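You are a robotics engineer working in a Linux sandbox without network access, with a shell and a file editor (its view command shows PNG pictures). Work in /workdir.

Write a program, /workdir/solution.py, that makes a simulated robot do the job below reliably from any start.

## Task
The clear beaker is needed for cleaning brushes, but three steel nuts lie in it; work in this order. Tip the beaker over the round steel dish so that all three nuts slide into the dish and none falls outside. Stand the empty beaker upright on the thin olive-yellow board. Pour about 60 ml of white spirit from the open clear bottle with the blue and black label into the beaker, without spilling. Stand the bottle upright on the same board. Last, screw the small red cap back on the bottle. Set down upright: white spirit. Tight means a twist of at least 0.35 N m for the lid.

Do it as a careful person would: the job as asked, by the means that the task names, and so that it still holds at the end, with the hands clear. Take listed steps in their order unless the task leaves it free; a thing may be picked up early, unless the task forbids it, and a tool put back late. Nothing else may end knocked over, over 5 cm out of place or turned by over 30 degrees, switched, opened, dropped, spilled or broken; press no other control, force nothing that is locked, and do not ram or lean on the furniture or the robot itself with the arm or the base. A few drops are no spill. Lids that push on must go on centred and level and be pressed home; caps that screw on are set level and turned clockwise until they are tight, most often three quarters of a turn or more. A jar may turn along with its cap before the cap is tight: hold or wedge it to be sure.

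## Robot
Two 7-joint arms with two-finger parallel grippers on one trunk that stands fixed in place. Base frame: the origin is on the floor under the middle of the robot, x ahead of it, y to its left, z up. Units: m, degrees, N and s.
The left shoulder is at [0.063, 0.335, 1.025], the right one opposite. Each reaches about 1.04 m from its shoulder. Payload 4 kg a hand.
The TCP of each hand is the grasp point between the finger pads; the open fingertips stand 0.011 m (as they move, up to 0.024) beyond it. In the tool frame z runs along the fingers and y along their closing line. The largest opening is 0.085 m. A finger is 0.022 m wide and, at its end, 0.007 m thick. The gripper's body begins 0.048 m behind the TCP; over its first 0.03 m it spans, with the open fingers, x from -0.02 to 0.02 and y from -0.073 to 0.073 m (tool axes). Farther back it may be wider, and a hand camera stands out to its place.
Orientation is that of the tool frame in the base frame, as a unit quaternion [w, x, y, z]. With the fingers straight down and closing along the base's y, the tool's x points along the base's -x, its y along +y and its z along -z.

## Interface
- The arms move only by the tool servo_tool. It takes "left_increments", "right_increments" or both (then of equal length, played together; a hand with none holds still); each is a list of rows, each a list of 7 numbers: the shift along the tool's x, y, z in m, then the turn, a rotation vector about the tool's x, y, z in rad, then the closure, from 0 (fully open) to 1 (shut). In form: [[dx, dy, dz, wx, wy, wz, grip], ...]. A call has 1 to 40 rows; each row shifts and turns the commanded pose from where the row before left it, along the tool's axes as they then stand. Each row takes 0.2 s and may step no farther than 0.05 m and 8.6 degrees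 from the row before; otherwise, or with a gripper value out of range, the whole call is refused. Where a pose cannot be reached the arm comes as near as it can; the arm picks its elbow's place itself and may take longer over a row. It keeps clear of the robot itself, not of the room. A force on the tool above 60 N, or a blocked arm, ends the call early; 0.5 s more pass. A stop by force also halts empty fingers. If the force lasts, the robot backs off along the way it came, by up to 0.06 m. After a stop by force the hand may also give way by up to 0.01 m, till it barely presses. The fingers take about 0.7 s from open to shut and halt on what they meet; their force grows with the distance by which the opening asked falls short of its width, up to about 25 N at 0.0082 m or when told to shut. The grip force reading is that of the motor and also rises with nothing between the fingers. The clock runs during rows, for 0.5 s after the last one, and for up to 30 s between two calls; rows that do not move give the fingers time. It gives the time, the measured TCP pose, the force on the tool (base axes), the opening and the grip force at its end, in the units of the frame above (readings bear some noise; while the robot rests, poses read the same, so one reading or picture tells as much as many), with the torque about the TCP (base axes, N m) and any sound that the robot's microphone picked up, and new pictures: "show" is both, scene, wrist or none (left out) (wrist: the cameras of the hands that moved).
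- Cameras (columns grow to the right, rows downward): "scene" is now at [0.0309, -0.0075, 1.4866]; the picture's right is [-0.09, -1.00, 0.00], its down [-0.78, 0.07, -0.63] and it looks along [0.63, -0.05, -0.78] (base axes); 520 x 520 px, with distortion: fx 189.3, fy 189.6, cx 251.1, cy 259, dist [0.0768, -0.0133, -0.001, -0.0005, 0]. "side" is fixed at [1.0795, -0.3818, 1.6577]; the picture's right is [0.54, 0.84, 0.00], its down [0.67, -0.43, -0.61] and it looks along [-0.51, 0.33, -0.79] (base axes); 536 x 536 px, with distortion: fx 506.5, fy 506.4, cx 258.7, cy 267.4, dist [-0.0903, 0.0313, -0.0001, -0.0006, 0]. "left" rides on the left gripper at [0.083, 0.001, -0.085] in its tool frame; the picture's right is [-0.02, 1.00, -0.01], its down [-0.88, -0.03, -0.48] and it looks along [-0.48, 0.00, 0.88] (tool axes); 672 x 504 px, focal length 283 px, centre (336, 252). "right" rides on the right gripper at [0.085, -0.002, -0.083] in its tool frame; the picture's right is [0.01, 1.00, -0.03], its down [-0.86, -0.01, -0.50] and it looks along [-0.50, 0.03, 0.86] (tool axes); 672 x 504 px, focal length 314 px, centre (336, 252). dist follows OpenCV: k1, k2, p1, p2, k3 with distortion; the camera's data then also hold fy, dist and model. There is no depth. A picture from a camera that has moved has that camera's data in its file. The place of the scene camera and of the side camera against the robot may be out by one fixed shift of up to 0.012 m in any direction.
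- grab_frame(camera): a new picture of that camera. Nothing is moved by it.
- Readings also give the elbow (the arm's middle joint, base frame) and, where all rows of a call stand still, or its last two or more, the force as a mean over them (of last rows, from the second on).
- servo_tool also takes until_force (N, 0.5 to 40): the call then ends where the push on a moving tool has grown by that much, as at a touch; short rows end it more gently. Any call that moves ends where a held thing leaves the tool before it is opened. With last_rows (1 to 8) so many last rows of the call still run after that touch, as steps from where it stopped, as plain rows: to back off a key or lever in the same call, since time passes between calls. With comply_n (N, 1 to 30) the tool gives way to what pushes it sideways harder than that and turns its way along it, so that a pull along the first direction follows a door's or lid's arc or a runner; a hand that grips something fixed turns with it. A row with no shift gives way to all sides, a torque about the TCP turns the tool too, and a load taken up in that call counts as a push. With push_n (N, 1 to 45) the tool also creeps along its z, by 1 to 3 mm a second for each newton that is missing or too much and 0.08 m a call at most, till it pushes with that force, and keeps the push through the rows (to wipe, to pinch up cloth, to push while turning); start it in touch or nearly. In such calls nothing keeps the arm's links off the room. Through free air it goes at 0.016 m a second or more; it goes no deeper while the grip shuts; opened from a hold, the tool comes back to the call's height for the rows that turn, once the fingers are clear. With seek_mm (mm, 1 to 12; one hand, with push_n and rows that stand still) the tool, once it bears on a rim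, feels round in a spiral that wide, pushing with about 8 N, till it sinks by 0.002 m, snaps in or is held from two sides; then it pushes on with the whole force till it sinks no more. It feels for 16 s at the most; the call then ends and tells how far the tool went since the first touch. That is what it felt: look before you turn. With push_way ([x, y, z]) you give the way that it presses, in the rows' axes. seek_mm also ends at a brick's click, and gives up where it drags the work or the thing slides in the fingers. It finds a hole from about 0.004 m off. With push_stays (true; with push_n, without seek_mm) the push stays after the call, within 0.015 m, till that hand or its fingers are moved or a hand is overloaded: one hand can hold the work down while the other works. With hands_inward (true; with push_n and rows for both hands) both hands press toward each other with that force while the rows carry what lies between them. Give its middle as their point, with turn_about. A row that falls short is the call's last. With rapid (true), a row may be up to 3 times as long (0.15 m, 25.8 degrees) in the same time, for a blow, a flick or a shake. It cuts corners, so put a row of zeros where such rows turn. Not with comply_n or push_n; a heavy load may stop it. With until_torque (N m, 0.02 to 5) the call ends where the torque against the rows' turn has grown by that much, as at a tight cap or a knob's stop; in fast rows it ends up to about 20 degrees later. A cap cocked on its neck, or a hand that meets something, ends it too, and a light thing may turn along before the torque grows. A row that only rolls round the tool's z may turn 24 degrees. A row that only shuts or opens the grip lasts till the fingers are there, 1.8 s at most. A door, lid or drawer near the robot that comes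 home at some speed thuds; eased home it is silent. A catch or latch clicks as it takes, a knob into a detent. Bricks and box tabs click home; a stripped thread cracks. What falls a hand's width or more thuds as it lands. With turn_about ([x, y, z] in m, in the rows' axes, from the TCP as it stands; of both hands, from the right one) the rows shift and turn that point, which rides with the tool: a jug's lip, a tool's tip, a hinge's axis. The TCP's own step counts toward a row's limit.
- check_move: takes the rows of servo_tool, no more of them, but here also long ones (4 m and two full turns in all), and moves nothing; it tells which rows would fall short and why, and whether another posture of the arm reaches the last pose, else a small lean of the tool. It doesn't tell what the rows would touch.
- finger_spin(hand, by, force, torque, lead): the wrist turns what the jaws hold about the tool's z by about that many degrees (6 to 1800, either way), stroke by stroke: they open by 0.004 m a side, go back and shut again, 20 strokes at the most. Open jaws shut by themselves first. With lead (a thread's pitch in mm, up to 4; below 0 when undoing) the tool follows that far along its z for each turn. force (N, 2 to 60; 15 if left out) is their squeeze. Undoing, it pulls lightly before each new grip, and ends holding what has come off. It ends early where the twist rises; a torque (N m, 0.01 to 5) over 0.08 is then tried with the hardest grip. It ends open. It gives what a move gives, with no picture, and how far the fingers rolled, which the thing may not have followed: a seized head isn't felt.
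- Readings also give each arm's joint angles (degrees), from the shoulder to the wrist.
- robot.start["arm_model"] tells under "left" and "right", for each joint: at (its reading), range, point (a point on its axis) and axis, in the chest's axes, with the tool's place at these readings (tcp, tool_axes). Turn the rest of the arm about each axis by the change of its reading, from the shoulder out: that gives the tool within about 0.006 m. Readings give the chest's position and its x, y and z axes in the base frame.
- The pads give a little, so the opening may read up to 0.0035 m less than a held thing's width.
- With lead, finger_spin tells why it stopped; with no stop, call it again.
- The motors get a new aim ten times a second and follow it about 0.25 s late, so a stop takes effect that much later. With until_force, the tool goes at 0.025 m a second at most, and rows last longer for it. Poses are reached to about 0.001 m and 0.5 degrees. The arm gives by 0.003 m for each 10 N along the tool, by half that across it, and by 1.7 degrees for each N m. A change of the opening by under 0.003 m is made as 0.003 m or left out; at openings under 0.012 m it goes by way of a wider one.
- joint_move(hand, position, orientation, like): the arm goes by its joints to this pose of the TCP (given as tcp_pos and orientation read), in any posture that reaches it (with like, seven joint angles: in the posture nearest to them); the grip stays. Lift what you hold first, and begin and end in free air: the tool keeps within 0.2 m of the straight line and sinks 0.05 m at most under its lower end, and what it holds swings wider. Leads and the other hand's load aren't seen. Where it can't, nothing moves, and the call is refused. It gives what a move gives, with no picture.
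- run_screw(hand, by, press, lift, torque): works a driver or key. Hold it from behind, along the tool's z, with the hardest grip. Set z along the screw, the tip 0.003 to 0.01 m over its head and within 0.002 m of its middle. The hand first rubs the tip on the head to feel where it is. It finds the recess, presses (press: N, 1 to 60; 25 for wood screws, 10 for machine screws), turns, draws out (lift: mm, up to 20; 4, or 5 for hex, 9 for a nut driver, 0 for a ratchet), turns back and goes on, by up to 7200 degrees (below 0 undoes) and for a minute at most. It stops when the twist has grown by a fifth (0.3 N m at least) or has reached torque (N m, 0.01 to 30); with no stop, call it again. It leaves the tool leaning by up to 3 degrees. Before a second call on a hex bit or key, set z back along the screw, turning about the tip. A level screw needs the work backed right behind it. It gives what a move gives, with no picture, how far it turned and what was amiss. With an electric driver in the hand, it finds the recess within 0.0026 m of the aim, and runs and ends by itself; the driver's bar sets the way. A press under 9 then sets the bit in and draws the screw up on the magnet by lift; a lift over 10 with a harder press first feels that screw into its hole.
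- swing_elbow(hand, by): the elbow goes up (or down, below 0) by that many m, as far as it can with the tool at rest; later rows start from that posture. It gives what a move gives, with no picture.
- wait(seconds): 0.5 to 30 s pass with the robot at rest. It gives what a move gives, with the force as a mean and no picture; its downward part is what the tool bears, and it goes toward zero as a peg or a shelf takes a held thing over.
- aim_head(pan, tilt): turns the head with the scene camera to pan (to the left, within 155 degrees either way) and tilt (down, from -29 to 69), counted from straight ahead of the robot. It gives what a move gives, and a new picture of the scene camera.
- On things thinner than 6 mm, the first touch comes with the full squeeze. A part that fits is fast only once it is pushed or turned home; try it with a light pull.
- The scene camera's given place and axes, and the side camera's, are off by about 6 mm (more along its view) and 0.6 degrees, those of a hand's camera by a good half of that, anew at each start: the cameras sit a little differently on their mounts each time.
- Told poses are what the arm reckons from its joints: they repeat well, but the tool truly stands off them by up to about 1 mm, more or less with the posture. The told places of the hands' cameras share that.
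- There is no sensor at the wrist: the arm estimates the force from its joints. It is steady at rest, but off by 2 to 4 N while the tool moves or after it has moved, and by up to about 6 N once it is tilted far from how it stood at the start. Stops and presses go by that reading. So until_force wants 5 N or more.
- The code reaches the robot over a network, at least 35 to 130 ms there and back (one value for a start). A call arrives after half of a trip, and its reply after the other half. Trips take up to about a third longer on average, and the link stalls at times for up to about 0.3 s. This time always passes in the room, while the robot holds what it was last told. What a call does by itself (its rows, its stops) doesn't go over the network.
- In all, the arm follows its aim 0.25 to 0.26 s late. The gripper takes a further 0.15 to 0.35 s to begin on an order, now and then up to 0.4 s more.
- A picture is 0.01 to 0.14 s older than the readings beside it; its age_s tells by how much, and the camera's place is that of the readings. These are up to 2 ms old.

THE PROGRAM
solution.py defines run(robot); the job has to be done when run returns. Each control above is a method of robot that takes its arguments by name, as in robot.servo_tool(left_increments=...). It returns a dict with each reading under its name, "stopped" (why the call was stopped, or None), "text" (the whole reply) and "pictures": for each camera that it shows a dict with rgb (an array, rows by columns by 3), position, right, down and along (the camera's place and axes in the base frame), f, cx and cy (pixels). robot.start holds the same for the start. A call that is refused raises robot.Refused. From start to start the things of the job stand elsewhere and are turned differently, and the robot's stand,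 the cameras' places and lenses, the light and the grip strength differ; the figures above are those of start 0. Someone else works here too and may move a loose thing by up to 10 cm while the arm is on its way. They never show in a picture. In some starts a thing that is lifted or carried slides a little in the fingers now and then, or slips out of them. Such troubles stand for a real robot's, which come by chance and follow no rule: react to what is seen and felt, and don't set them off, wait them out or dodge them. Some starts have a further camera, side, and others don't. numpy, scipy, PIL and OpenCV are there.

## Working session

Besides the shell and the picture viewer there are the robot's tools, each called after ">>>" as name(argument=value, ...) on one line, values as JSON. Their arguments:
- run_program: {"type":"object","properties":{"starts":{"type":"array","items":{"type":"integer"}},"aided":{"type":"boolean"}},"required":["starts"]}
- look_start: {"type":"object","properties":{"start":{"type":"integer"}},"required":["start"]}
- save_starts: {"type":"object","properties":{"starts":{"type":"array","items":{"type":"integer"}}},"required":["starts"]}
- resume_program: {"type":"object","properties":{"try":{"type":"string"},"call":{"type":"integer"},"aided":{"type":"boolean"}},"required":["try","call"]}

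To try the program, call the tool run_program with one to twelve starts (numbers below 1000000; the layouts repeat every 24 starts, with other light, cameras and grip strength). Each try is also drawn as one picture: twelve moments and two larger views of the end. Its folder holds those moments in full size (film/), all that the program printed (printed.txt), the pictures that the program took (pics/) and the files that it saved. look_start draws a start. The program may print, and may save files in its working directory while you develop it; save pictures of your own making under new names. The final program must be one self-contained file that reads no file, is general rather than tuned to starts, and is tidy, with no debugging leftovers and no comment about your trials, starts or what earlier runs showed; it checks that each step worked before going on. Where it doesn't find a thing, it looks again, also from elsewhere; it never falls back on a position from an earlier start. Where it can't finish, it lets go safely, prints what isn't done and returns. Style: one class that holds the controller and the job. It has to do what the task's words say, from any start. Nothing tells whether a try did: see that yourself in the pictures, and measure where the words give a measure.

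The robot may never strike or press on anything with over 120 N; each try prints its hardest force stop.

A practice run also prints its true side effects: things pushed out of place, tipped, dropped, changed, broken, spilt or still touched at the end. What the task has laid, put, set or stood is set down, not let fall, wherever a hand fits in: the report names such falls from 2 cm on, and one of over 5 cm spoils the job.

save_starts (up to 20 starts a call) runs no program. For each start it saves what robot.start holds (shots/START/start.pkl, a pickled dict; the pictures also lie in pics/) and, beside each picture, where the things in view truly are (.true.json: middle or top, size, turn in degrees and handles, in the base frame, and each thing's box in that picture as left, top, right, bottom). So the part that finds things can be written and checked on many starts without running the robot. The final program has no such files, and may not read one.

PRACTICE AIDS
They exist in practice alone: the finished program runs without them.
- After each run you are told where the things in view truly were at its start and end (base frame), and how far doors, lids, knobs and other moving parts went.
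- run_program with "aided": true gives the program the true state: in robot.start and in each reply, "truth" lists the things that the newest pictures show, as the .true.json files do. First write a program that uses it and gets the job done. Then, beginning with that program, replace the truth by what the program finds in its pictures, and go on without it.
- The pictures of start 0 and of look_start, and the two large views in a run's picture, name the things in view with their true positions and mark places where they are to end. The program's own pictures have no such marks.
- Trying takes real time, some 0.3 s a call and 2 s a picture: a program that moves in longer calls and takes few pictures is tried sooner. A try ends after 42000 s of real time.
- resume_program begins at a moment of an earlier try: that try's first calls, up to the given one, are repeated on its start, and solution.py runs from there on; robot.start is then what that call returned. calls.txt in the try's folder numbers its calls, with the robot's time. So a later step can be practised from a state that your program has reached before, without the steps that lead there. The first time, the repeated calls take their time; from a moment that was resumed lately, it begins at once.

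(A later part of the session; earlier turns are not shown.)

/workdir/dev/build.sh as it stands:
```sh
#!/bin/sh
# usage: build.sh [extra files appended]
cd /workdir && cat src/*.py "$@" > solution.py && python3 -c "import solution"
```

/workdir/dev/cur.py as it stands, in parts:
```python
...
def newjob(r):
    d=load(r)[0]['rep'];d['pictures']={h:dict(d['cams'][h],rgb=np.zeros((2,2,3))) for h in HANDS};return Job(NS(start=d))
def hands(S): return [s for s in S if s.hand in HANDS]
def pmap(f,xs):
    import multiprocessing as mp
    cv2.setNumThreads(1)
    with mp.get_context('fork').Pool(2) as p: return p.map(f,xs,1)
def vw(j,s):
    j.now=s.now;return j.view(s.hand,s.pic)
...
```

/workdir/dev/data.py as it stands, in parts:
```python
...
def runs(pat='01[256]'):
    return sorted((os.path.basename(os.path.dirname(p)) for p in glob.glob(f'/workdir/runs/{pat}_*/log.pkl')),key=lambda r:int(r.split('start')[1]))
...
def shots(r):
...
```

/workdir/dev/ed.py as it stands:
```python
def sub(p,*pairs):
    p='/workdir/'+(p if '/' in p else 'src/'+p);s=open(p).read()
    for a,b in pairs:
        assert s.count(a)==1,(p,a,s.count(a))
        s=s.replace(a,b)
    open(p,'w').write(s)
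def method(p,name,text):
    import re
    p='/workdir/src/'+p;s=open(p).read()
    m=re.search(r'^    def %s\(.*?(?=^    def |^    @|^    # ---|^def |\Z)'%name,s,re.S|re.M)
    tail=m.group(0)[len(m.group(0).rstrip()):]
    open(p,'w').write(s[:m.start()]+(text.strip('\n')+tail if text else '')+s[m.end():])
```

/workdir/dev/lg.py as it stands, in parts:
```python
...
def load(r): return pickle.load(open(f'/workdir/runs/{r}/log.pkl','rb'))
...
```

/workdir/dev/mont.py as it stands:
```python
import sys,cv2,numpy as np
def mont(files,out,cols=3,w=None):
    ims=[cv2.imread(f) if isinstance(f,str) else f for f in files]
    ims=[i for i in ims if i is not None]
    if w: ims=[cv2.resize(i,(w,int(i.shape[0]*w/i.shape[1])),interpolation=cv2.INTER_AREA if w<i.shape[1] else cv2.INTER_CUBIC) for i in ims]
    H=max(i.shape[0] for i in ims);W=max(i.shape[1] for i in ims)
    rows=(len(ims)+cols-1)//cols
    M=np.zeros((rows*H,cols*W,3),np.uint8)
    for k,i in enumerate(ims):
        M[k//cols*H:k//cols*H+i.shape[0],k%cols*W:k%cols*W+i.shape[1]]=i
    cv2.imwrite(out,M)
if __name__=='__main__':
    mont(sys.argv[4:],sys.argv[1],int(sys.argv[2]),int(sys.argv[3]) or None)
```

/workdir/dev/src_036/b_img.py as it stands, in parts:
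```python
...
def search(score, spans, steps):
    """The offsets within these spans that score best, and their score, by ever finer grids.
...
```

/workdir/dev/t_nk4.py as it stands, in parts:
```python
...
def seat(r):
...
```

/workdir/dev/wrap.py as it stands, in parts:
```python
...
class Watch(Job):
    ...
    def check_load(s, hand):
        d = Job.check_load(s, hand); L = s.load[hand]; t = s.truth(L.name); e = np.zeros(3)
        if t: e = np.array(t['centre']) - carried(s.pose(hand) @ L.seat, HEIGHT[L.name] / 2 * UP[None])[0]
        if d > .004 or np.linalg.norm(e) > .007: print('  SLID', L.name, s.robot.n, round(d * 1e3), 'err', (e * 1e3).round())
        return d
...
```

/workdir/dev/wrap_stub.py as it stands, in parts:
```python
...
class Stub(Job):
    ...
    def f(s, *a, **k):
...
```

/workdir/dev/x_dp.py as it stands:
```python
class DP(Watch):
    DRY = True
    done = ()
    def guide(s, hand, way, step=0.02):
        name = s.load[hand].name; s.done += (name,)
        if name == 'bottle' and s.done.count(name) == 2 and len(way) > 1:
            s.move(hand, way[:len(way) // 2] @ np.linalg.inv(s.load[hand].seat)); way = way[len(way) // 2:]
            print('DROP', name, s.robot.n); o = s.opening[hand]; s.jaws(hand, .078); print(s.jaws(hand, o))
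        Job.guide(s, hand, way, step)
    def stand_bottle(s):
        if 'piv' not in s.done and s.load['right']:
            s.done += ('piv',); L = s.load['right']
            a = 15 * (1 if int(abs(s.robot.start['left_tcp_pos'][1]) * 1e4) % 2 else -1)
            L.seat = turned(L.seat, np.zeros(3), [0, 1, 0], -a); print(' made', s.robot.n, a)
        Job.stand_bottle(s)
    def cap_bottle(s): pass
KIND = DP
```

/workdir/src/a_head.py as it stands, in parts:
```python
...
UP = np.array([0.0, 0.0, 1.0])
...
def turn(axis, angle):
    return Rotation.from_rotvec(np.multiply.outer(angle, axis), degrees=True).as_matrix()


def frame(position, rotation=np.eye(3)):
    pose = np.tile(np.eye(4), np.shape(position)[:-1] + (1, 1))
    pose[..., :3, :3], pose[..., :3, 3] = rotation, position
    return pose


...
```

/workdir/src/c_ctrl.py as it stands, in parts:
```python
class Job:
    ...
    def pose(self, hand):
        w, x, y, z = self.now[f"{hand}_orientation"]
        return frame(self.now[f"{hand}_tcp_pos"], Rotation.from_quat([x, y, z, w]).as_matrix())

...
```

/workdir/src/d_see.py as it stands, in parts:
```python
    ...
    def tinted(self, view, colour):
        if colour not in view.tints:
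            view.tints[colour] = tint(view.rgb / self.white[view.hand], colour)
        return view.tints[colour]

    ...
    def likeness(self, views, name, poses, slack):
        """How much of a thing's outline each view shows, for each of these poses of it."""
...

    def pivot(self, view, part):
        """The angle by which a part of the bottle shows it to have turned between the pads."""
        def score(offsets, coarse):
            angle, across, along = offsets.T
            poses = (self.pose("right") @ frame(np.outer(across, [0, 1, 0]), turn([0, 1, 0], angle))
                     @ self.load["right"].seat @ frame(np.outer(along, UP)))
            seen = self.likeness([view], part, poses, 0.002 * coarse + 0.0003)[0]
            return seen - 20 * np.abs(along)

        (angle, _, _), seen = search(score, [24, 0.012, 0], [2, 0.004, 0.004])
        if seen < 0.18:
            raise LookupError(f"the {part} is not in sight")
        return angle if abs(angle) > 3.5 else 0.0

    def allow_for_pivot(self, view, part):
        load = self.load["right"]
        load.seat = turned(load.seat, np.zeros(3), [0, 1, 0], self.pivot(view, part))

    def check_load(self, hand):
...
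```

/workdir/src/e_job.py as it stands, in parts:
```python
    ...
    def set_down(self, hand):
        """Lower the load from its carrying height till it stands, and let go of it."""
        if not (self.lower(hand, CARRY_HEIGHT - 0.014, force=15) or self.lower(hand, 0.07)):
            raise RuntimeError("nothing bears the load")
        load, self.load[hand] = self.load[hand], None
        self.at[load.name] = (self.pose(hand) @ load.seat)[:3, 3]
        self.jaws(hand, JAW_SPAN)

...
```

View /tmp/a.png

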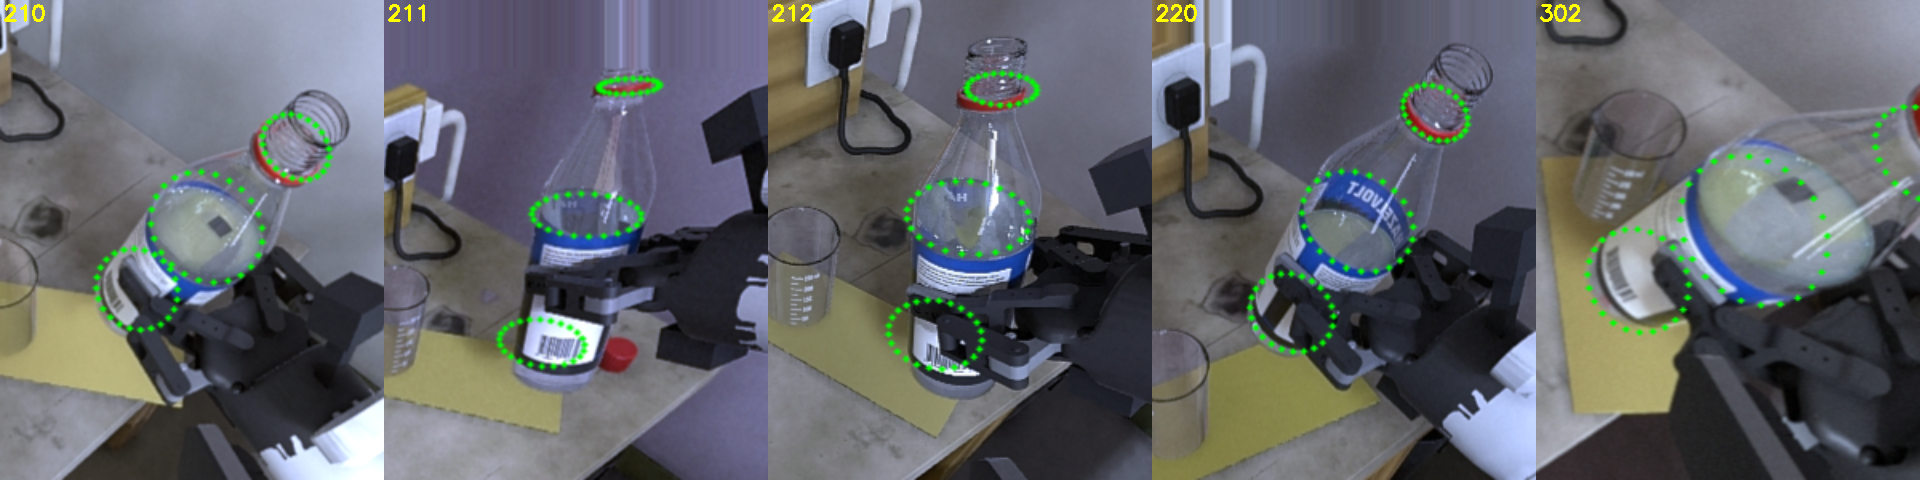

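```bash
cd /workdir/dev && grep -n "PAUSE_TILT\|rarity" ../src/*.py | head; cat > t_pv6.py <<'EOF'
from cur import *
import collections
np.set_printoptions(precision=2,suppress=True,linewidth=200)
def old(j,v,part):
    def score(o,c):
        P=j.pose('right')@frame(np.outer(o[:,1],[0,1,0]),turn([0,1,0],o[:,0]))@j.load['right'].seat@frame(np.outer(o[:,2],UP))
        return j.likeness([v],part,P,.002*c+.0003)[0]-20*np.abs(o[:,2])
    o,s=search(score,[24,.012,0],[2,.004,.004]);return o[0],s
def new(j,v,part,w,span):
    def score(o,c):
        P=j.pose('right')@frame(o[:,1:],turn([0,1,0],o[:,0]))@j.load['right'].seat
        return j.likeness([v],part,P,.002*c+.0003)[0]-np.abs(o[:,1:])@w
    o,s=search(score,[24,0,.012,span],[2,.004,.004,.004]);return o[0],s
def one(r):
    L=load(r);ST={e['n']:e.get('state') for e in L};j=newjob(r);O=j.outline;out=[];k=0
    for s in hands(shots(r)):
        part='bottle' if s.hand=='left' and s.tag.endswith('stand_bottle/put_on_board/look') else 'collar' if 'meter' in s.tag else None
        if not part or not ST.get(s.n-1): continue
        k+=1
        if part=='collar' and (k%9 or r[:3]=='035' or '241' in r): continue
        vars(j).update(pickle.loads(ST[s.n-1]));j.outline.update(O);v=vw(j,s);j.tinted(v,'pink');F=[];T=[]
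        for f in(lambda:old(j,v,part),lambda:new(j,v,part,[20,0,5],0),lambda:new(j,v,part,[8,0,3],0),lambda:new(j,v,part,[8,0,3],.008)):
            t=time.process_time();F.append(f());T.append(time.process_time()-t)
        F=np.array(F)
        if r[:3]=='038': print(r,s.T['bottle']['tilt'],F[:,0],F[:,1],flush=True)
        else: out.append((part,np.r_[abs(F[:,0]),F[:,1],T]))
    return out
if __name__=='__main__':
    D=collections.defaultdict(list)
    for k,row in sum(pmap(one,runs('02[67]')+runs('03[158]')),[]): D[k].append(row)
    for k,a in D.items(): a=np.array(a);print(k,len(a),'ang90',np.percentile(a[:,:4],90,axis=0),'max',a[:,:4].max(0),'minscore',a[:,4:8].min(0),'t',a[:,8:].mean(0))
EOF
python3 t_pv6.py
```

```text
../src/a_head.py:37:PAUSE_TILT = 65
../src/d_see.py:328:            rarity = np.maximum(slips / [0.04, 0.02, 50], -slips / [0.08, 0.02, 50])
../src/d_see.py:329:            return seen * np.exp(-np.sum(rarity**2, axis=1))
../src/e_job.py:202:            stage = [np.interp(max(tilt, PAUSE_TILT), POUR_STAGES[:, 0], column)
../src/e_job.py:209:        self.move("right", [pose_at(PAUSE_TILT)], step=0.008, swing=2)
038_start210 15 [17.15 16.   15.46 15.44] [0.28 0.28 0.36 0.36]
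038_start211 15 [ -7.6  -13.13 -13.12 -13.12] [0.32 0.33 0.37 0.37]
038_start212 15 [ -6.98  -7.01 -12.08 -14.32] [0.28 0.28 0.31 0.38]
038_start211 0 [0.13 0.07 0.03 0.09] [0.39 0.39 0.39 0.39]
038_start220 19 [18.98 20.3  19.69 19.69] [0.43 0.43 0.46 0.46]
038_start302 16 [15.46 15.66 15.73 15.73] [0.28 0.28 0.29 0.29]
collar 206 ang90 [0.74 1.69 2.02 3.33] max [2.04 3.4  3.32 5.89] minscore [0.34 0.34 0.36 0.36] t [0.01 0.03 0.02 0.03]
bottle 37 ang90 [0.98 1.54 1.47 1.41] max [1.7  2.64 2.59 3.02] minscore [0.32 0.32 0.33 0.33] t [0.05 0.1  0.1  0.11]
```

```bash
cd /workdir/dev && sed -i 's/lambda:new(j,v,part,\[20,0,5\],0),lambda:new(j,v,part,\[8,0,3\],0),lambda:new(j,v,part,\[8,0,3\],.008)/lambda:new(j,v,part,[20,0,20],.008),lambda:new(j,v,part,[30,0,30],.008),lambda:new(j,v,part,[5,0,5],.008)/' t_pv6.py && python3 t_pv6.py
```

```text
038_start210 15 [17.15 17.11 17.15 15.42] [0.28 0.29 0.28 0.39]
038_start211 15 [ -7.6   -7.6   -7.6  -13.16] [0.32 0.32 0.32 0.37]
038_start212 15 [ -6.98  -6.98  -6.98 -14.36] [0.28 0.28 0.28 0.38]
038_start211 0 [ 0.13  0.13  0.13 -0.09] [0.39 0.39 0.39 0.39]
038_start220 19 [18.98 18.98 18.98 19.69] [0.43 0.43 0.43 0.46]
038_start302 16 [15.46 15.47 15.4  15.33] [0.28 0.28 0.28 0.27]
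collar 206 ang90 [0.74 0.72 0.87 1.9 ] max [2.04 2.49 1.72 4.93] minscore [0.34 0.34 0.34 0.36] t [0.01 0.03 0.03 0.03]
bottle 37 ang90 [0.98 0.98 1.16 1.29] max [1.7  1.5  1.96 2.62] minscore [0.32 0.32 0.31 0.33] t [0.05 0.11 0.11 0.11]
```

```bash
cd /workdir/dev && cat > /tmp/e.py <<'EOF'
import sys;sys.path.insert(0,'/workdir/dev')
from ed import *
method('d_see.py','pivot','''
    def pivot(self, view, part):
        """The angle by which a part of the bottle shows it to have turned between the pads.

        The collar alone does not tell a turn from a shift, so it is hardly allowed to shift.
        """
        def score(offsets, coarse):
            angles, shifts = offsets[:, 0], offsets[:, 1:]
            poses = self.pose("right") @ frame(shifts, turn([0, 1, 0], angles)) @ seat
            seen = self.likeness([view], part, poses, 0.002 * coarse + 0.0003)[0]
            return seen - np.abs(shifts) @ [stiffness, 0, stiffness]

        seat, stiffness = self.load["right"].seat, 30 if part == "collar" else 5
        (angle, *_), seen = search(score, [24, 0, 0.012, 0.008], [2, 0.004, 0.004, 0.004])
        if seen < 0.18:
            raise LookupError(f"the {part} is not in sight")
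        return angle if abs(angle) > 3.5 else 0.0
''')
sub('dev/wrap.py',("if d > .004 or np.linalg.norm(e) > .007:","if d > .012 or np.linalg.norm(e) > .012:"))
EOF
python3 /tmp/e.py && cd .. && dev/build.sh dev/wrap.py dev/x_dp.py
```

```text
(no output)
```

>>> run_program(starts=[302,309,211,215,225,230,250,218], aided=true)

```text
start 302: the program ran to its end; ended at 244 s after 142 calls; force stops 0; side effects: none; picture: runs/039_start302/film.png
truly, at the start (base frame, m): lab beaker middle [0.626, 0.095, 0.815], turned -134.0 degrees; steel parts dish middle [0.602, 0.371, 0.789], turned 137.0 degrees; painted hardboard offcut middle [0.603, -0.105, 0.77], turned -120.0 degrees; white spirit bottle middle [0.764, -0.285, 0.889], turned 64.0 degrees; extractor switch middle [0.846, 0.169, 1.057], turned to -0.0 degrees (shut 0.0, open 50.0)
truly, at the end (base frame, m): lab beaker middle [0.666, -0.141, 0.819], turned -140.0 degrees; steel parts dish middle [0.602, 0.371, 0.789], turned 137.0 degrees; steel nut middle [0.576, 0.368, 0.79], turned 41.0 degrees; steel nut middle [0.556, 0.392, 0.786], turned -173.0 degrees; steel nut middle [0.575, 0.392, 0.79], turned -56.0 degrees; painted hardboard offcut middle [0.603, -0.105, 0.77], turned -120.0 degrees; white spirit bottle middle [0.54, -0.07, 0.893], turned 52.0 degrees; lid middle [0.588, -0.277, 0.779], turned -132.0 degrees; filter door middle [0.864, 0.287, 0.969], turned to 0.0 degrees (shut 0.0, open 110.0); extractor switch middle [0.846, 0.169, 1.057], turned to -0.0 degrees (shut 0.0, open 50.0)
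truly, parts that move: extractor switch turns from 0 (shut) to 50 (open) degrees: -0 at the start, -0 to -0 on the way, -0 at the end; filter door turns from 0 (shut) to 110 (open) degrees: 0 at the start, 0 to 0 on the way, 0 at the end; extractor fan turns from 0 (shut) to 360 (open) degrees: 0 at the start, 0 to 0 on the way, 0 at the end; dust drawer slides from 0 (shut) to 90 (open) mm: 0 at the start, 0 to 0 on the way, 0 at the end; table crank turns from 0 (shut) to 8000 (open) degrees: -0 at the start, -0 to -0 on the way, -0 at the end
DROP bottle 69
(0.0683, 15.7)
  SLID bottle 75 49 err [2. 0. 2.]
Could not pour 60 ml of white spirit: the bottle has slid down to the bench
 made 113 15
  SLID bottle 116 20 err [ 5.  0. 14.]
  SLID bottle 119 0 err [ 4.  1. 15.]
  SLID bottle 121 0 err [ 2.  0. 14.]
  SLID bottle 123 0 err [ 2. -0. 15.]
  SLID bottle 125 0 err [ 1.  0. 15.]
 pivot bottle 126 15.5
The beaker holds about 0 ml.
Not done: pour 60 ml of white spirit
calls 142 clock 244.0 real 400

start 309: the program ran to its end; ended at 245 s after 140 calls; force stops 0; side effects: none; picture: runs/039_start309/film.png
truly, at the start (base frame, m): lab beaker middle [0.65, 0.097, 0.799], turned -20.0 degrees; steel parts dish middle [0.783, 0.334, 0.772], turned 15.0 degrees; painted hardboard offcut middle [0.828, -0.133, 0.753], turned 7.0 degrees; white spirit bottle middle [0.821, -0.359, 0.873], turned -148.0 degrees
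truly, at the end (base frame, m): lab beaker middle [0.817, -0.066, 0.803], turned -13.0 degrees; steel parts dish middle [0.783, 0.334, 0.772], turned 15.0 degrees; steel nut middle [0.741, 0.362, 0.774], turned 81.0 degrees; steel nut middle [0.731, 0.343, 0.77], turned -60.0 degrees; steel nut middle [0.766, 0.376, 0.77], turned 47.0 degrees; painted hardboard offcut middle [0.828, -0.133, 0.753], turned 7.0 degrees; white spirit bottle middle [0.825, -0.194, 0.877], turned -155.0 degrees; lid middle [0.663, -0.35, 0.762], turned -111.0 degrees
truly, parts that move: extractor switch turns from 0 (shut) to 50 (open) degrees: -0 at the start, -0 to -0 on the way, -0 at the end; filter door turns from 0 (shut) to 110 (open) degrees: 0 at the start, 0 to 0 on the way, 0 at the end; dust drawer slides from 0 (shut) to 90 (open) mm: 0 at the start, 0 to 0 on the way, 0 at the end; table crank turns from 0 (shut) to 8000 (open) degrees: -0 at the start, -0 to -0 on the way, -0 at the end
DROP bottle 69
(0.0679, 14.4)
  SLID bottle 75 48 err [-2.  0.  1.]
Could not pour 60 ml of white spirit: the bottle has slid down to the bench
  OFF bottle 89 [  3.  -0. -15.] 0
  OFF bottle 91 [  6.  -1. -13.] 0
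 pivot collar 109 5.8
 made 118 -15
 pivot bottle 126 -15.4
The beaker holds about 0 ml.
Not done: pour 60 ml of white spirit
calls 140 clock 244.8 real 467

start 211: the program ran to its end; ended at 237 s after 142 calls; force stops 0; side effects: none; picture: runs/039_start211/film.png
truly, at the start (base frame, m): lab beaker middle [0.688, -0.054, 0.8], turned -96.0 degrees; steel parts dish middle [0.752, 0.307, 0.773], turned 118.0 degrees; painted hardboard offcut middle [0.71, -0.242, 0.754], turned -58.0 degrees; white spirit bottle middle [0.748, -0.459, 0.874], turned 109.0 degrees; extractor switch middle [0.886, 0.044, 1.041], turned to -0.0 degrees (shut 0.0, open 50.0)
truly, at the end (base frame, m): lab beaker middle [0.768, -0.205, 0.804], turned -103.0 degrees; steel parts dish middle [0.752, 0.307, 0.773], turned 118.0 degrees; steel nut middle [0.73, 0.343, 0.77], turned 58.0 degrees; steel nut middle [0.712, 0.302, 0.77], turned -49.0 degrees; steel nut middle [0.709, 0.281, 0.77], turned -121.0 degrees; painted hardboard offcut middle [0.71, -0.242, 0.754], turned -58.0 degrees; white spirit bottle middle [0.637, -0.265, 0.878], turned 88.0 degrees; lid middle [0.596, -0.387, 0.763], turned -102.0 degrees
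truly, parts that move: extractor switch turns from 0 (shut) to 50 (open) degrees: -0 at the start, -0 to -0 on the way, -0 at the end; filter door turns from 0 (shut) to 110 (open) degrees: 0 at the start, 0 to 0 on the way, 0 at the end; dust drawer slides from 0 (shut) to 90 (open) mm: 0 at the start, 0 to 0 on the way, 0 at the end; table crank turns from 0 (shut) to 8000 (open) degrees: -0 at the start, -0 to -0 on the way, -0 at the end; extractor fan turns from 0 (shut) to 360 (open) degrees: 0 at the start, 0 to 0 on the way, 0 at the end
DROP bottle 72
(0.068, 18.3)
  SLID bottle 78 47 err [-1.  2.  1.]
Could not pour 60 ml of white spirit: the bottle has slid down to the bench
 made 121 -15
 pivot bottle 127 -14.5
The beaker holds about 0 ml.
Not done: pour 60 ml of white spirit
calls 142 clock 237.1 real 364

start 215: the program ran to its end; ended at 240 s after 141 calls; force stops 0; side effects: none; picture: runs/039_start215/film.png
truly, at the start (base frame, m): lab beaker middle [0.675, 0.094, 0.814], turned -164.0 degrees; steel parts dish middle [0.678, 0.349, 0.788], turned 149.0 degrees; painted hardboard offcut middle [0.621, -0.09, 0.769], turned 126.0 degrees; white spirit bottle middle [0.818, -0.298, 0.888], turned 168.0 degrees; extractor switch middle [0.826, 0.214, 1.056], turned to -0.0 degrees (shut 0.0, open 50.0); lid middle [0.611, -0.256, 0.778], turned -74.0 degrees
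truly, at the end (base frame, m): lab beaker middle [0.677, -0.052, 0.818], turned -167.0 degrees; steel parts dish middle [0.678, 0.349, 0.788], turned 149.0 degrees; steel nut middle [0.673, 0.388, 0.789], turned -178.0 degrees; steel nut middle [0.657, 0.373, 0.785], turned 144.0 degrees; steel nut middle [0.695, 0.347, 0.785], turned -114.0 degrees; painted hardboard offcut middle [0.621, -0.09, 0.768], turned 126.0 degrees; white spirit bottle middle [0.568, -0.127, 0.892], turned 154.0 degrees; lid middle [0.611, -0.256, 0.778], turned -74.0 degrees; filter door middle [0.829, 0.333, 0.968], turned to 0.0 degrees (shut 0.0, open 110.0); extractor switch middle [0.826, 0.214, 1.056], turned to -0.0 degrees (shut 0.0, open 50.0); dust drawer middle [0.868, 0.33, 0.839], slid to 0.0 (shut 0.0, open 0.09)
truly, parts that move: extractor switch turns from 0 (shut) to 50 (open) degrees: -0 at the start, -0 to -0 on the way, -0 at the end; filter door turns from 0 (shut) to 110 (open) degrees: 0 at the start, 0 to 0 on the way, 0 at the end; dust drawer slides from 0 (shut) to 90 (open) mm: 0 at the start, 0 to 0 on the way, 0 at the end; extractor fan turns from 0 (shut) to 360 (open) degrees: 0 at the start, 0 to 0 on the way, 0 at the end
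DROP bottle 72
(0.0665, 16.2)
  SLID bottle 78 48 err [-2. -0.  0.]
Could not pour 60 ml of white spirit: the bottle has slid down to the bench
 made 120 -15
 pivot bottle 126 -14.2
The beaker holds about 0 ml.
Not done: pour 60 ml of white spirit
calls 141 clock 239.6 real 473

start 225: the program ran to its end; ended at 291 s after 172 calls; force stops 0; side effects: none; picture: runs/039_start225/film.png
truly, at the start (base frame, m): lab beaker middle [0.611, 0.084, 0.802], turned -43.0 degrees; steel parts dish middle [0.738, 0.358, 0.775], turned 90.0 degrees; painted hardboard offcut middle [0.74, -0.139, 0.756], turned -136.0 degrees; white spirit bottle middle [0.784, -0.374, 0.876], turned 142.0 degrees
truly, at the end (base frame, m): lab beaker middle [0.785, -0.187, 0.806], turned -25.0 degrees; steel parts dish middle [0.738, 0.358, 0.775], turned 90.0 degrees; steel nut middle [0.698, 0.34, 0.772], turned -31.0 degrees; steel nut middle [0.721, 0.366, 0.772], turned -150.0 degrees; steel nut middle [0.779, 0.386, 0.772], turned 125.0 degrees; painted hardboard offcut middle [0.74, -0.139, 0.756], turned -136.0 degrees; white spirit bottle middle [0.686, -0.089, 0.88], turned 126.0 degrees; lid middle [0.608, -0.361, 0.765], turned -86.0 degrees
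truly, parts that move: extractor switch turns from 0 (shut) to 50 (open) degrees: -0 at the start, -0 to -0 on the way, -0 at the end; filter door turns from 0 (shut) to 110 (open) degrees: 0 at the start, 0 to 0 on the way, 0 at the end; dust drawer slides from 0 (shut) to 90 (open) mm: 0 at the start, 0 to 0 on the way, 0 at the end; extractor fan turns from 0 (shut) to 360 (open) degrees: 0 at the start, 0 to 0 on the way, 0 at the end; table crank turns from 0 (shut) to 8000 (open) degrees: -0 at the start, -0 to -0 on the way, -0 at the end
DROP bottle 71
(0.0693, 11.2)
  SLID bottle 77 48 err [ 8. -2.  1.]
Could not pour 60 ml of white spirit: the bottle has slid down to the bench
  OFF bottle 92 [  7.  -1. -28.] 0
  OFF bottle 94 [ 15.  -6. -28.] 0
  SLID bottle 99 29 err [-1. -0. -0.]
Could not pour 60 ml of white spirit: the bottle has slid too far in the fingers
  SLID bottle 125 22 err [-2.  0.  1.]
 made 146 15
  SLID bottle 153 4 err [-13.   2.   1.]
  SLID bottle 156 0 err [-13.  -1.   0.]
 pivot bottle 157 15.3
The beaker holds about 0 ml.
Not done: pour 60 ml of white spirit
calls 172 clock 291.0 real 496

start 230: the program ran to its end; ended at 350 s after 175 calls; force stops 0; side effects: none; picture: runs/039_start230/film.png
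truly, at the start (base frame, m): lab beaker middle [0.626, 0.095, 0.815], turned -134.0 degrees; steel parts dish middle [0.602, 0.371, 0.789], turned 137.0 degrees; painted hardboard offcut middle [0.603, -0.105, 0.77], turned -120.0 degrees; white spirit bottle middle [0.764, -0.285, 0.889], turned 64.0 degrees
truly, at the end (base frame, m): lab beaker middle [0.667, -0.138, 0.819], turned -129.0 degrees; steel parts dish middle [0.602, 0.371, 0.789], turned 137.0 degrees; steel nut middle [0.576, 0.411, 0.786], turned 148.0 degrees; steel nut middle [0.555, 0.359, 0.786], turned 25.0 degrees; steel nut middle [0.556, 0.36, 0.793], turned 48.0 degrees; painted hardboard offcut middle [0.603, -0.105, 0.77], turned -120.0 degrees; white spirit bottle middle [0.543, -0.068, 0.893], turned 63.0 degrees; lid middle [0.588, -0.277, 0.779], turned -132.0 degrees; filter door middle [0.864, 0.287, 0.969], turned to 0.0 degrees (shut 0.0, open 110.0); extractor switch middle [0.846, 0.169, 1.057], turned to -0.0 degrees (shut 0.0, open 50.0)
truly, parts that move: filter door turns from 0 (shut) to 110 (open) degrees: 0 at the start, 0 to 0 on the way, 0 at the end; extractor switch turns from 0 (shut) to 50 (open) degrees: -0 at the start, -0 to -0 on the way, -0 at the end; extractor fan turns from 0 (shut) to 360 (open) degrees: 0 at the start, 0 to 0 on the way, 0 at the end; dust drawer slides from 0 (shut) to 90 (open) mm: 0 at the start, 0 to 0 on the way, 0 at the end; table crank turns from 0 (shut) to 8000 (open) degrees: -0 at the start, -0 to -0 on the way, -0 at the end
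DROP bottle 68
(0.0691, 12.7)
  SLID bottle 74 24 err [ 13.  -3. -22.]
  SLID bottle 77 28 err [10. -3.  5.]
Could not pour 60 ml of white spirit: the bottle has slid too far in the fingers
Could not pour 60 ml of white spirit: the bottle is not where it was
 made 148 -15
 pivot bottle 160 -14.2
The beaker holds about 0 ml.
Not done: pour 60 ml of white spirit
calls 175 clock 350.3 real 536

start 250: the program ran to its end; ended at 246 s after 134 calls; force stops 0; side effects: none; picture: runs/039_start250/film.png
truly, at the start (base frame, m): lab beaker middle [0.819, 0.121, 0.816], turned 86.0 degrees; steel parts dish middle [0.677, 0.452, 0.79], turned -148.0 degrees; painted hardboard offcut middle [0.67, 0.111, 0.771], turned 14.0 degrees; white spirit bottle middle [0.847, -0.236, 0.89], turned -165.0 degrees; lid middle [0.666, -0.259, 0.78], turned -118.0 degrees
truly, at the end (base frame, m): lab beaker middle [0.655, 0.169, 0.82], turned 86.0 degrees; steel parts dish middle [0.677, 0.452, 0.79], turned -148.0 degrees; steel nut middle [0.634, 0.467, 0.787], turned -75.0 degrees; steel nut middle [0.631, 0.437, 0.787], turned -83.0 degrees; painted hardboard offcut middle [0.67, 0.111, 0.771], turned 14.0 degrees; white spirit bottle middle [0.687, 0.05, 0.894], turned -141.0 degrees; lid middle [0.666, -0.259, 0.78], turned -118.0 degrees; filter door middle [0.915, 0.333, 0.97], turned to 0.0 degrees (shut 0.0, open 110.0); extractor switch middle [0.905, 0.214, 1.058], turned to -0.0 degrees (shut 0.0, open 50.0)
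truly, parts that move: filter door turns from 0 (shut) to 110 (open) degrees: 0 at the start, 0 to 0 on the way, 0 at the end; extractor switch turns from 0 (shut) to 50 (open) degrees: -0 at the start, -0 to -0 on the way, -0 at the end; dust drawer slides from 0 (shut) to 90 (open) mm: 0 at the start, 0 to 0 on the way, 0 at the end; table crank turns from 0 (shut) to 8000 (open) degrees: -0 at the start, -0 to -0 on the way, -0 at the end; extractor fan turns from 0 (shut) to 360 (open) degrees: 0 at the start, 0 to 0 on the way, 0 at the end
DROP bottle 66
(0.0689, 17.8)
  SLID bottle 72 47 err [ 0. -1.  1.]
Could not pour 60 ml of white spirit: the bottle has slid down to the bench
 made 115 -15
 pivot bottle 121 -15.7
The beaker holds about 0 ml.
Not done: pour 60 ml of white spirit
calls 134 clock 245.4 real 375

start 218: the program ran to its end; ended at 240 s after 134 calls; force stops 0; side effects: none; picture: runs/039_start218/film.png
truly, at the start (base frame, m): lab beaker middle [0.665, 0.081, 0.8], turned 76.0 degrees; steel parts dish middle [0.633, 0.302, 0.774], turned 74.0 degrees; painted hardboard offcut middle [0.611, -0.109, 0.755], turned -67.0 degrees; white spirit bottle middle [0.731, -0.397, 0.874], turned 146.0 degrees
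truly, at the end (base frame, m): lab beaker middle [0.678, -0.092, 0.804], turned 71.0 degrees; steel parts dish middle [0.633, 0.302, 0.774], turned 74.0 degrees; steel nut middle [0.672, 0.292, 0.775], turned -9.0 degrees; steel nut middle [0.595, 0.324, 0.775], turned -79.0 degrees; steel nut middle [0.607, 0.309, 0.771], turned -71.0 degrees; painted hardboard offcut middle [0.611, -0.109, 0.755], turned -67.0 degrees; white spirit bottle middle [0.548, -0.135, 0.878], turned 158.0 degrees; lid middle [0.573, -0.333, 0.764], turned -144.0 degrees; filter door middle [0.858, 0.218, 0.954], turned to 0.0 degrees (shut 0.0, open 110.0); extractor switch middle [0.84, 0.1, 1.042], turned to -0.0 degrees (shut 0.0, open 50.0)
truly, parts that move: filter door turns from 0 (shut) to 110 (open) degrees: 0 at the start, 0 to 0 on the way, 0 at the end; extractor switch turns from 0 (shut) to 50 (open) degrees: -0 at the start, -0 to -0 on the way, -0 at the end; extractor fan turns from 0 (shut) to 360 (open) degrees: 0 at the start, 0 to 0 on the way, 0 at the end; dust drawer slides from 0 (shut) to 90 (open) mm: 0 at the start, 0 to 0 on the way, 0 at the end; table crank turns from 0 (shut) to 8000 (open) degrees: -0 at the start, -0 to -0 on the way, -0 at the end
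DROP bottle 67
(0.0677, 15.1)
  SLID bottle 73 47 err [-0.  1.  0.]
Could not pour 60 ml of white spirit: the bottle has slid down to the bench
 made 110 15
  SLID bottle 113 16 err [ 2.  0. 15.]
 pivot bottle 118 18.5
  SLID bottle 120 13 err [-1.  1.  7.]
  OFF bottle 127 [ 1. -1. -7.] 0
The beaker holds about 0 ml.
Not done: pour 60 ml of white spirit
calls 134 clock 240.2 real 421
```

```bash
cd /workdir/dev && cat > /tmp/e.py <<'EOF'
import sys;sys.path.insert(0,'/workdir/dev')
from ed import *
sub('e_job.py',('''        self.at[load.name] = (self.pose(hand) @ load.seat)[:3, 3]
''','''        x, y, z = (self.pose(hand) @ load.seat)[:3, 3]
        self.at[load.name] = np.array([x, y, np.clip(z, self.bench - 0.002, self.bench + 0.008)])
'''))
EOF
python3 /tmp/e.py && cd .. && dev/build.sh && awk 'length>100' solution.py; wc -l solution.py; python3 -m pyflakes solution.py 2>&1 | head; grep -n "truth\|open(\|pickle" solution.py; cp solution.py dev/final_040.py; rm -rf dev/src_040; cp -r src dev/src_040
```

```text
1355 solution.py
python3.13: No module named pyflakes
```

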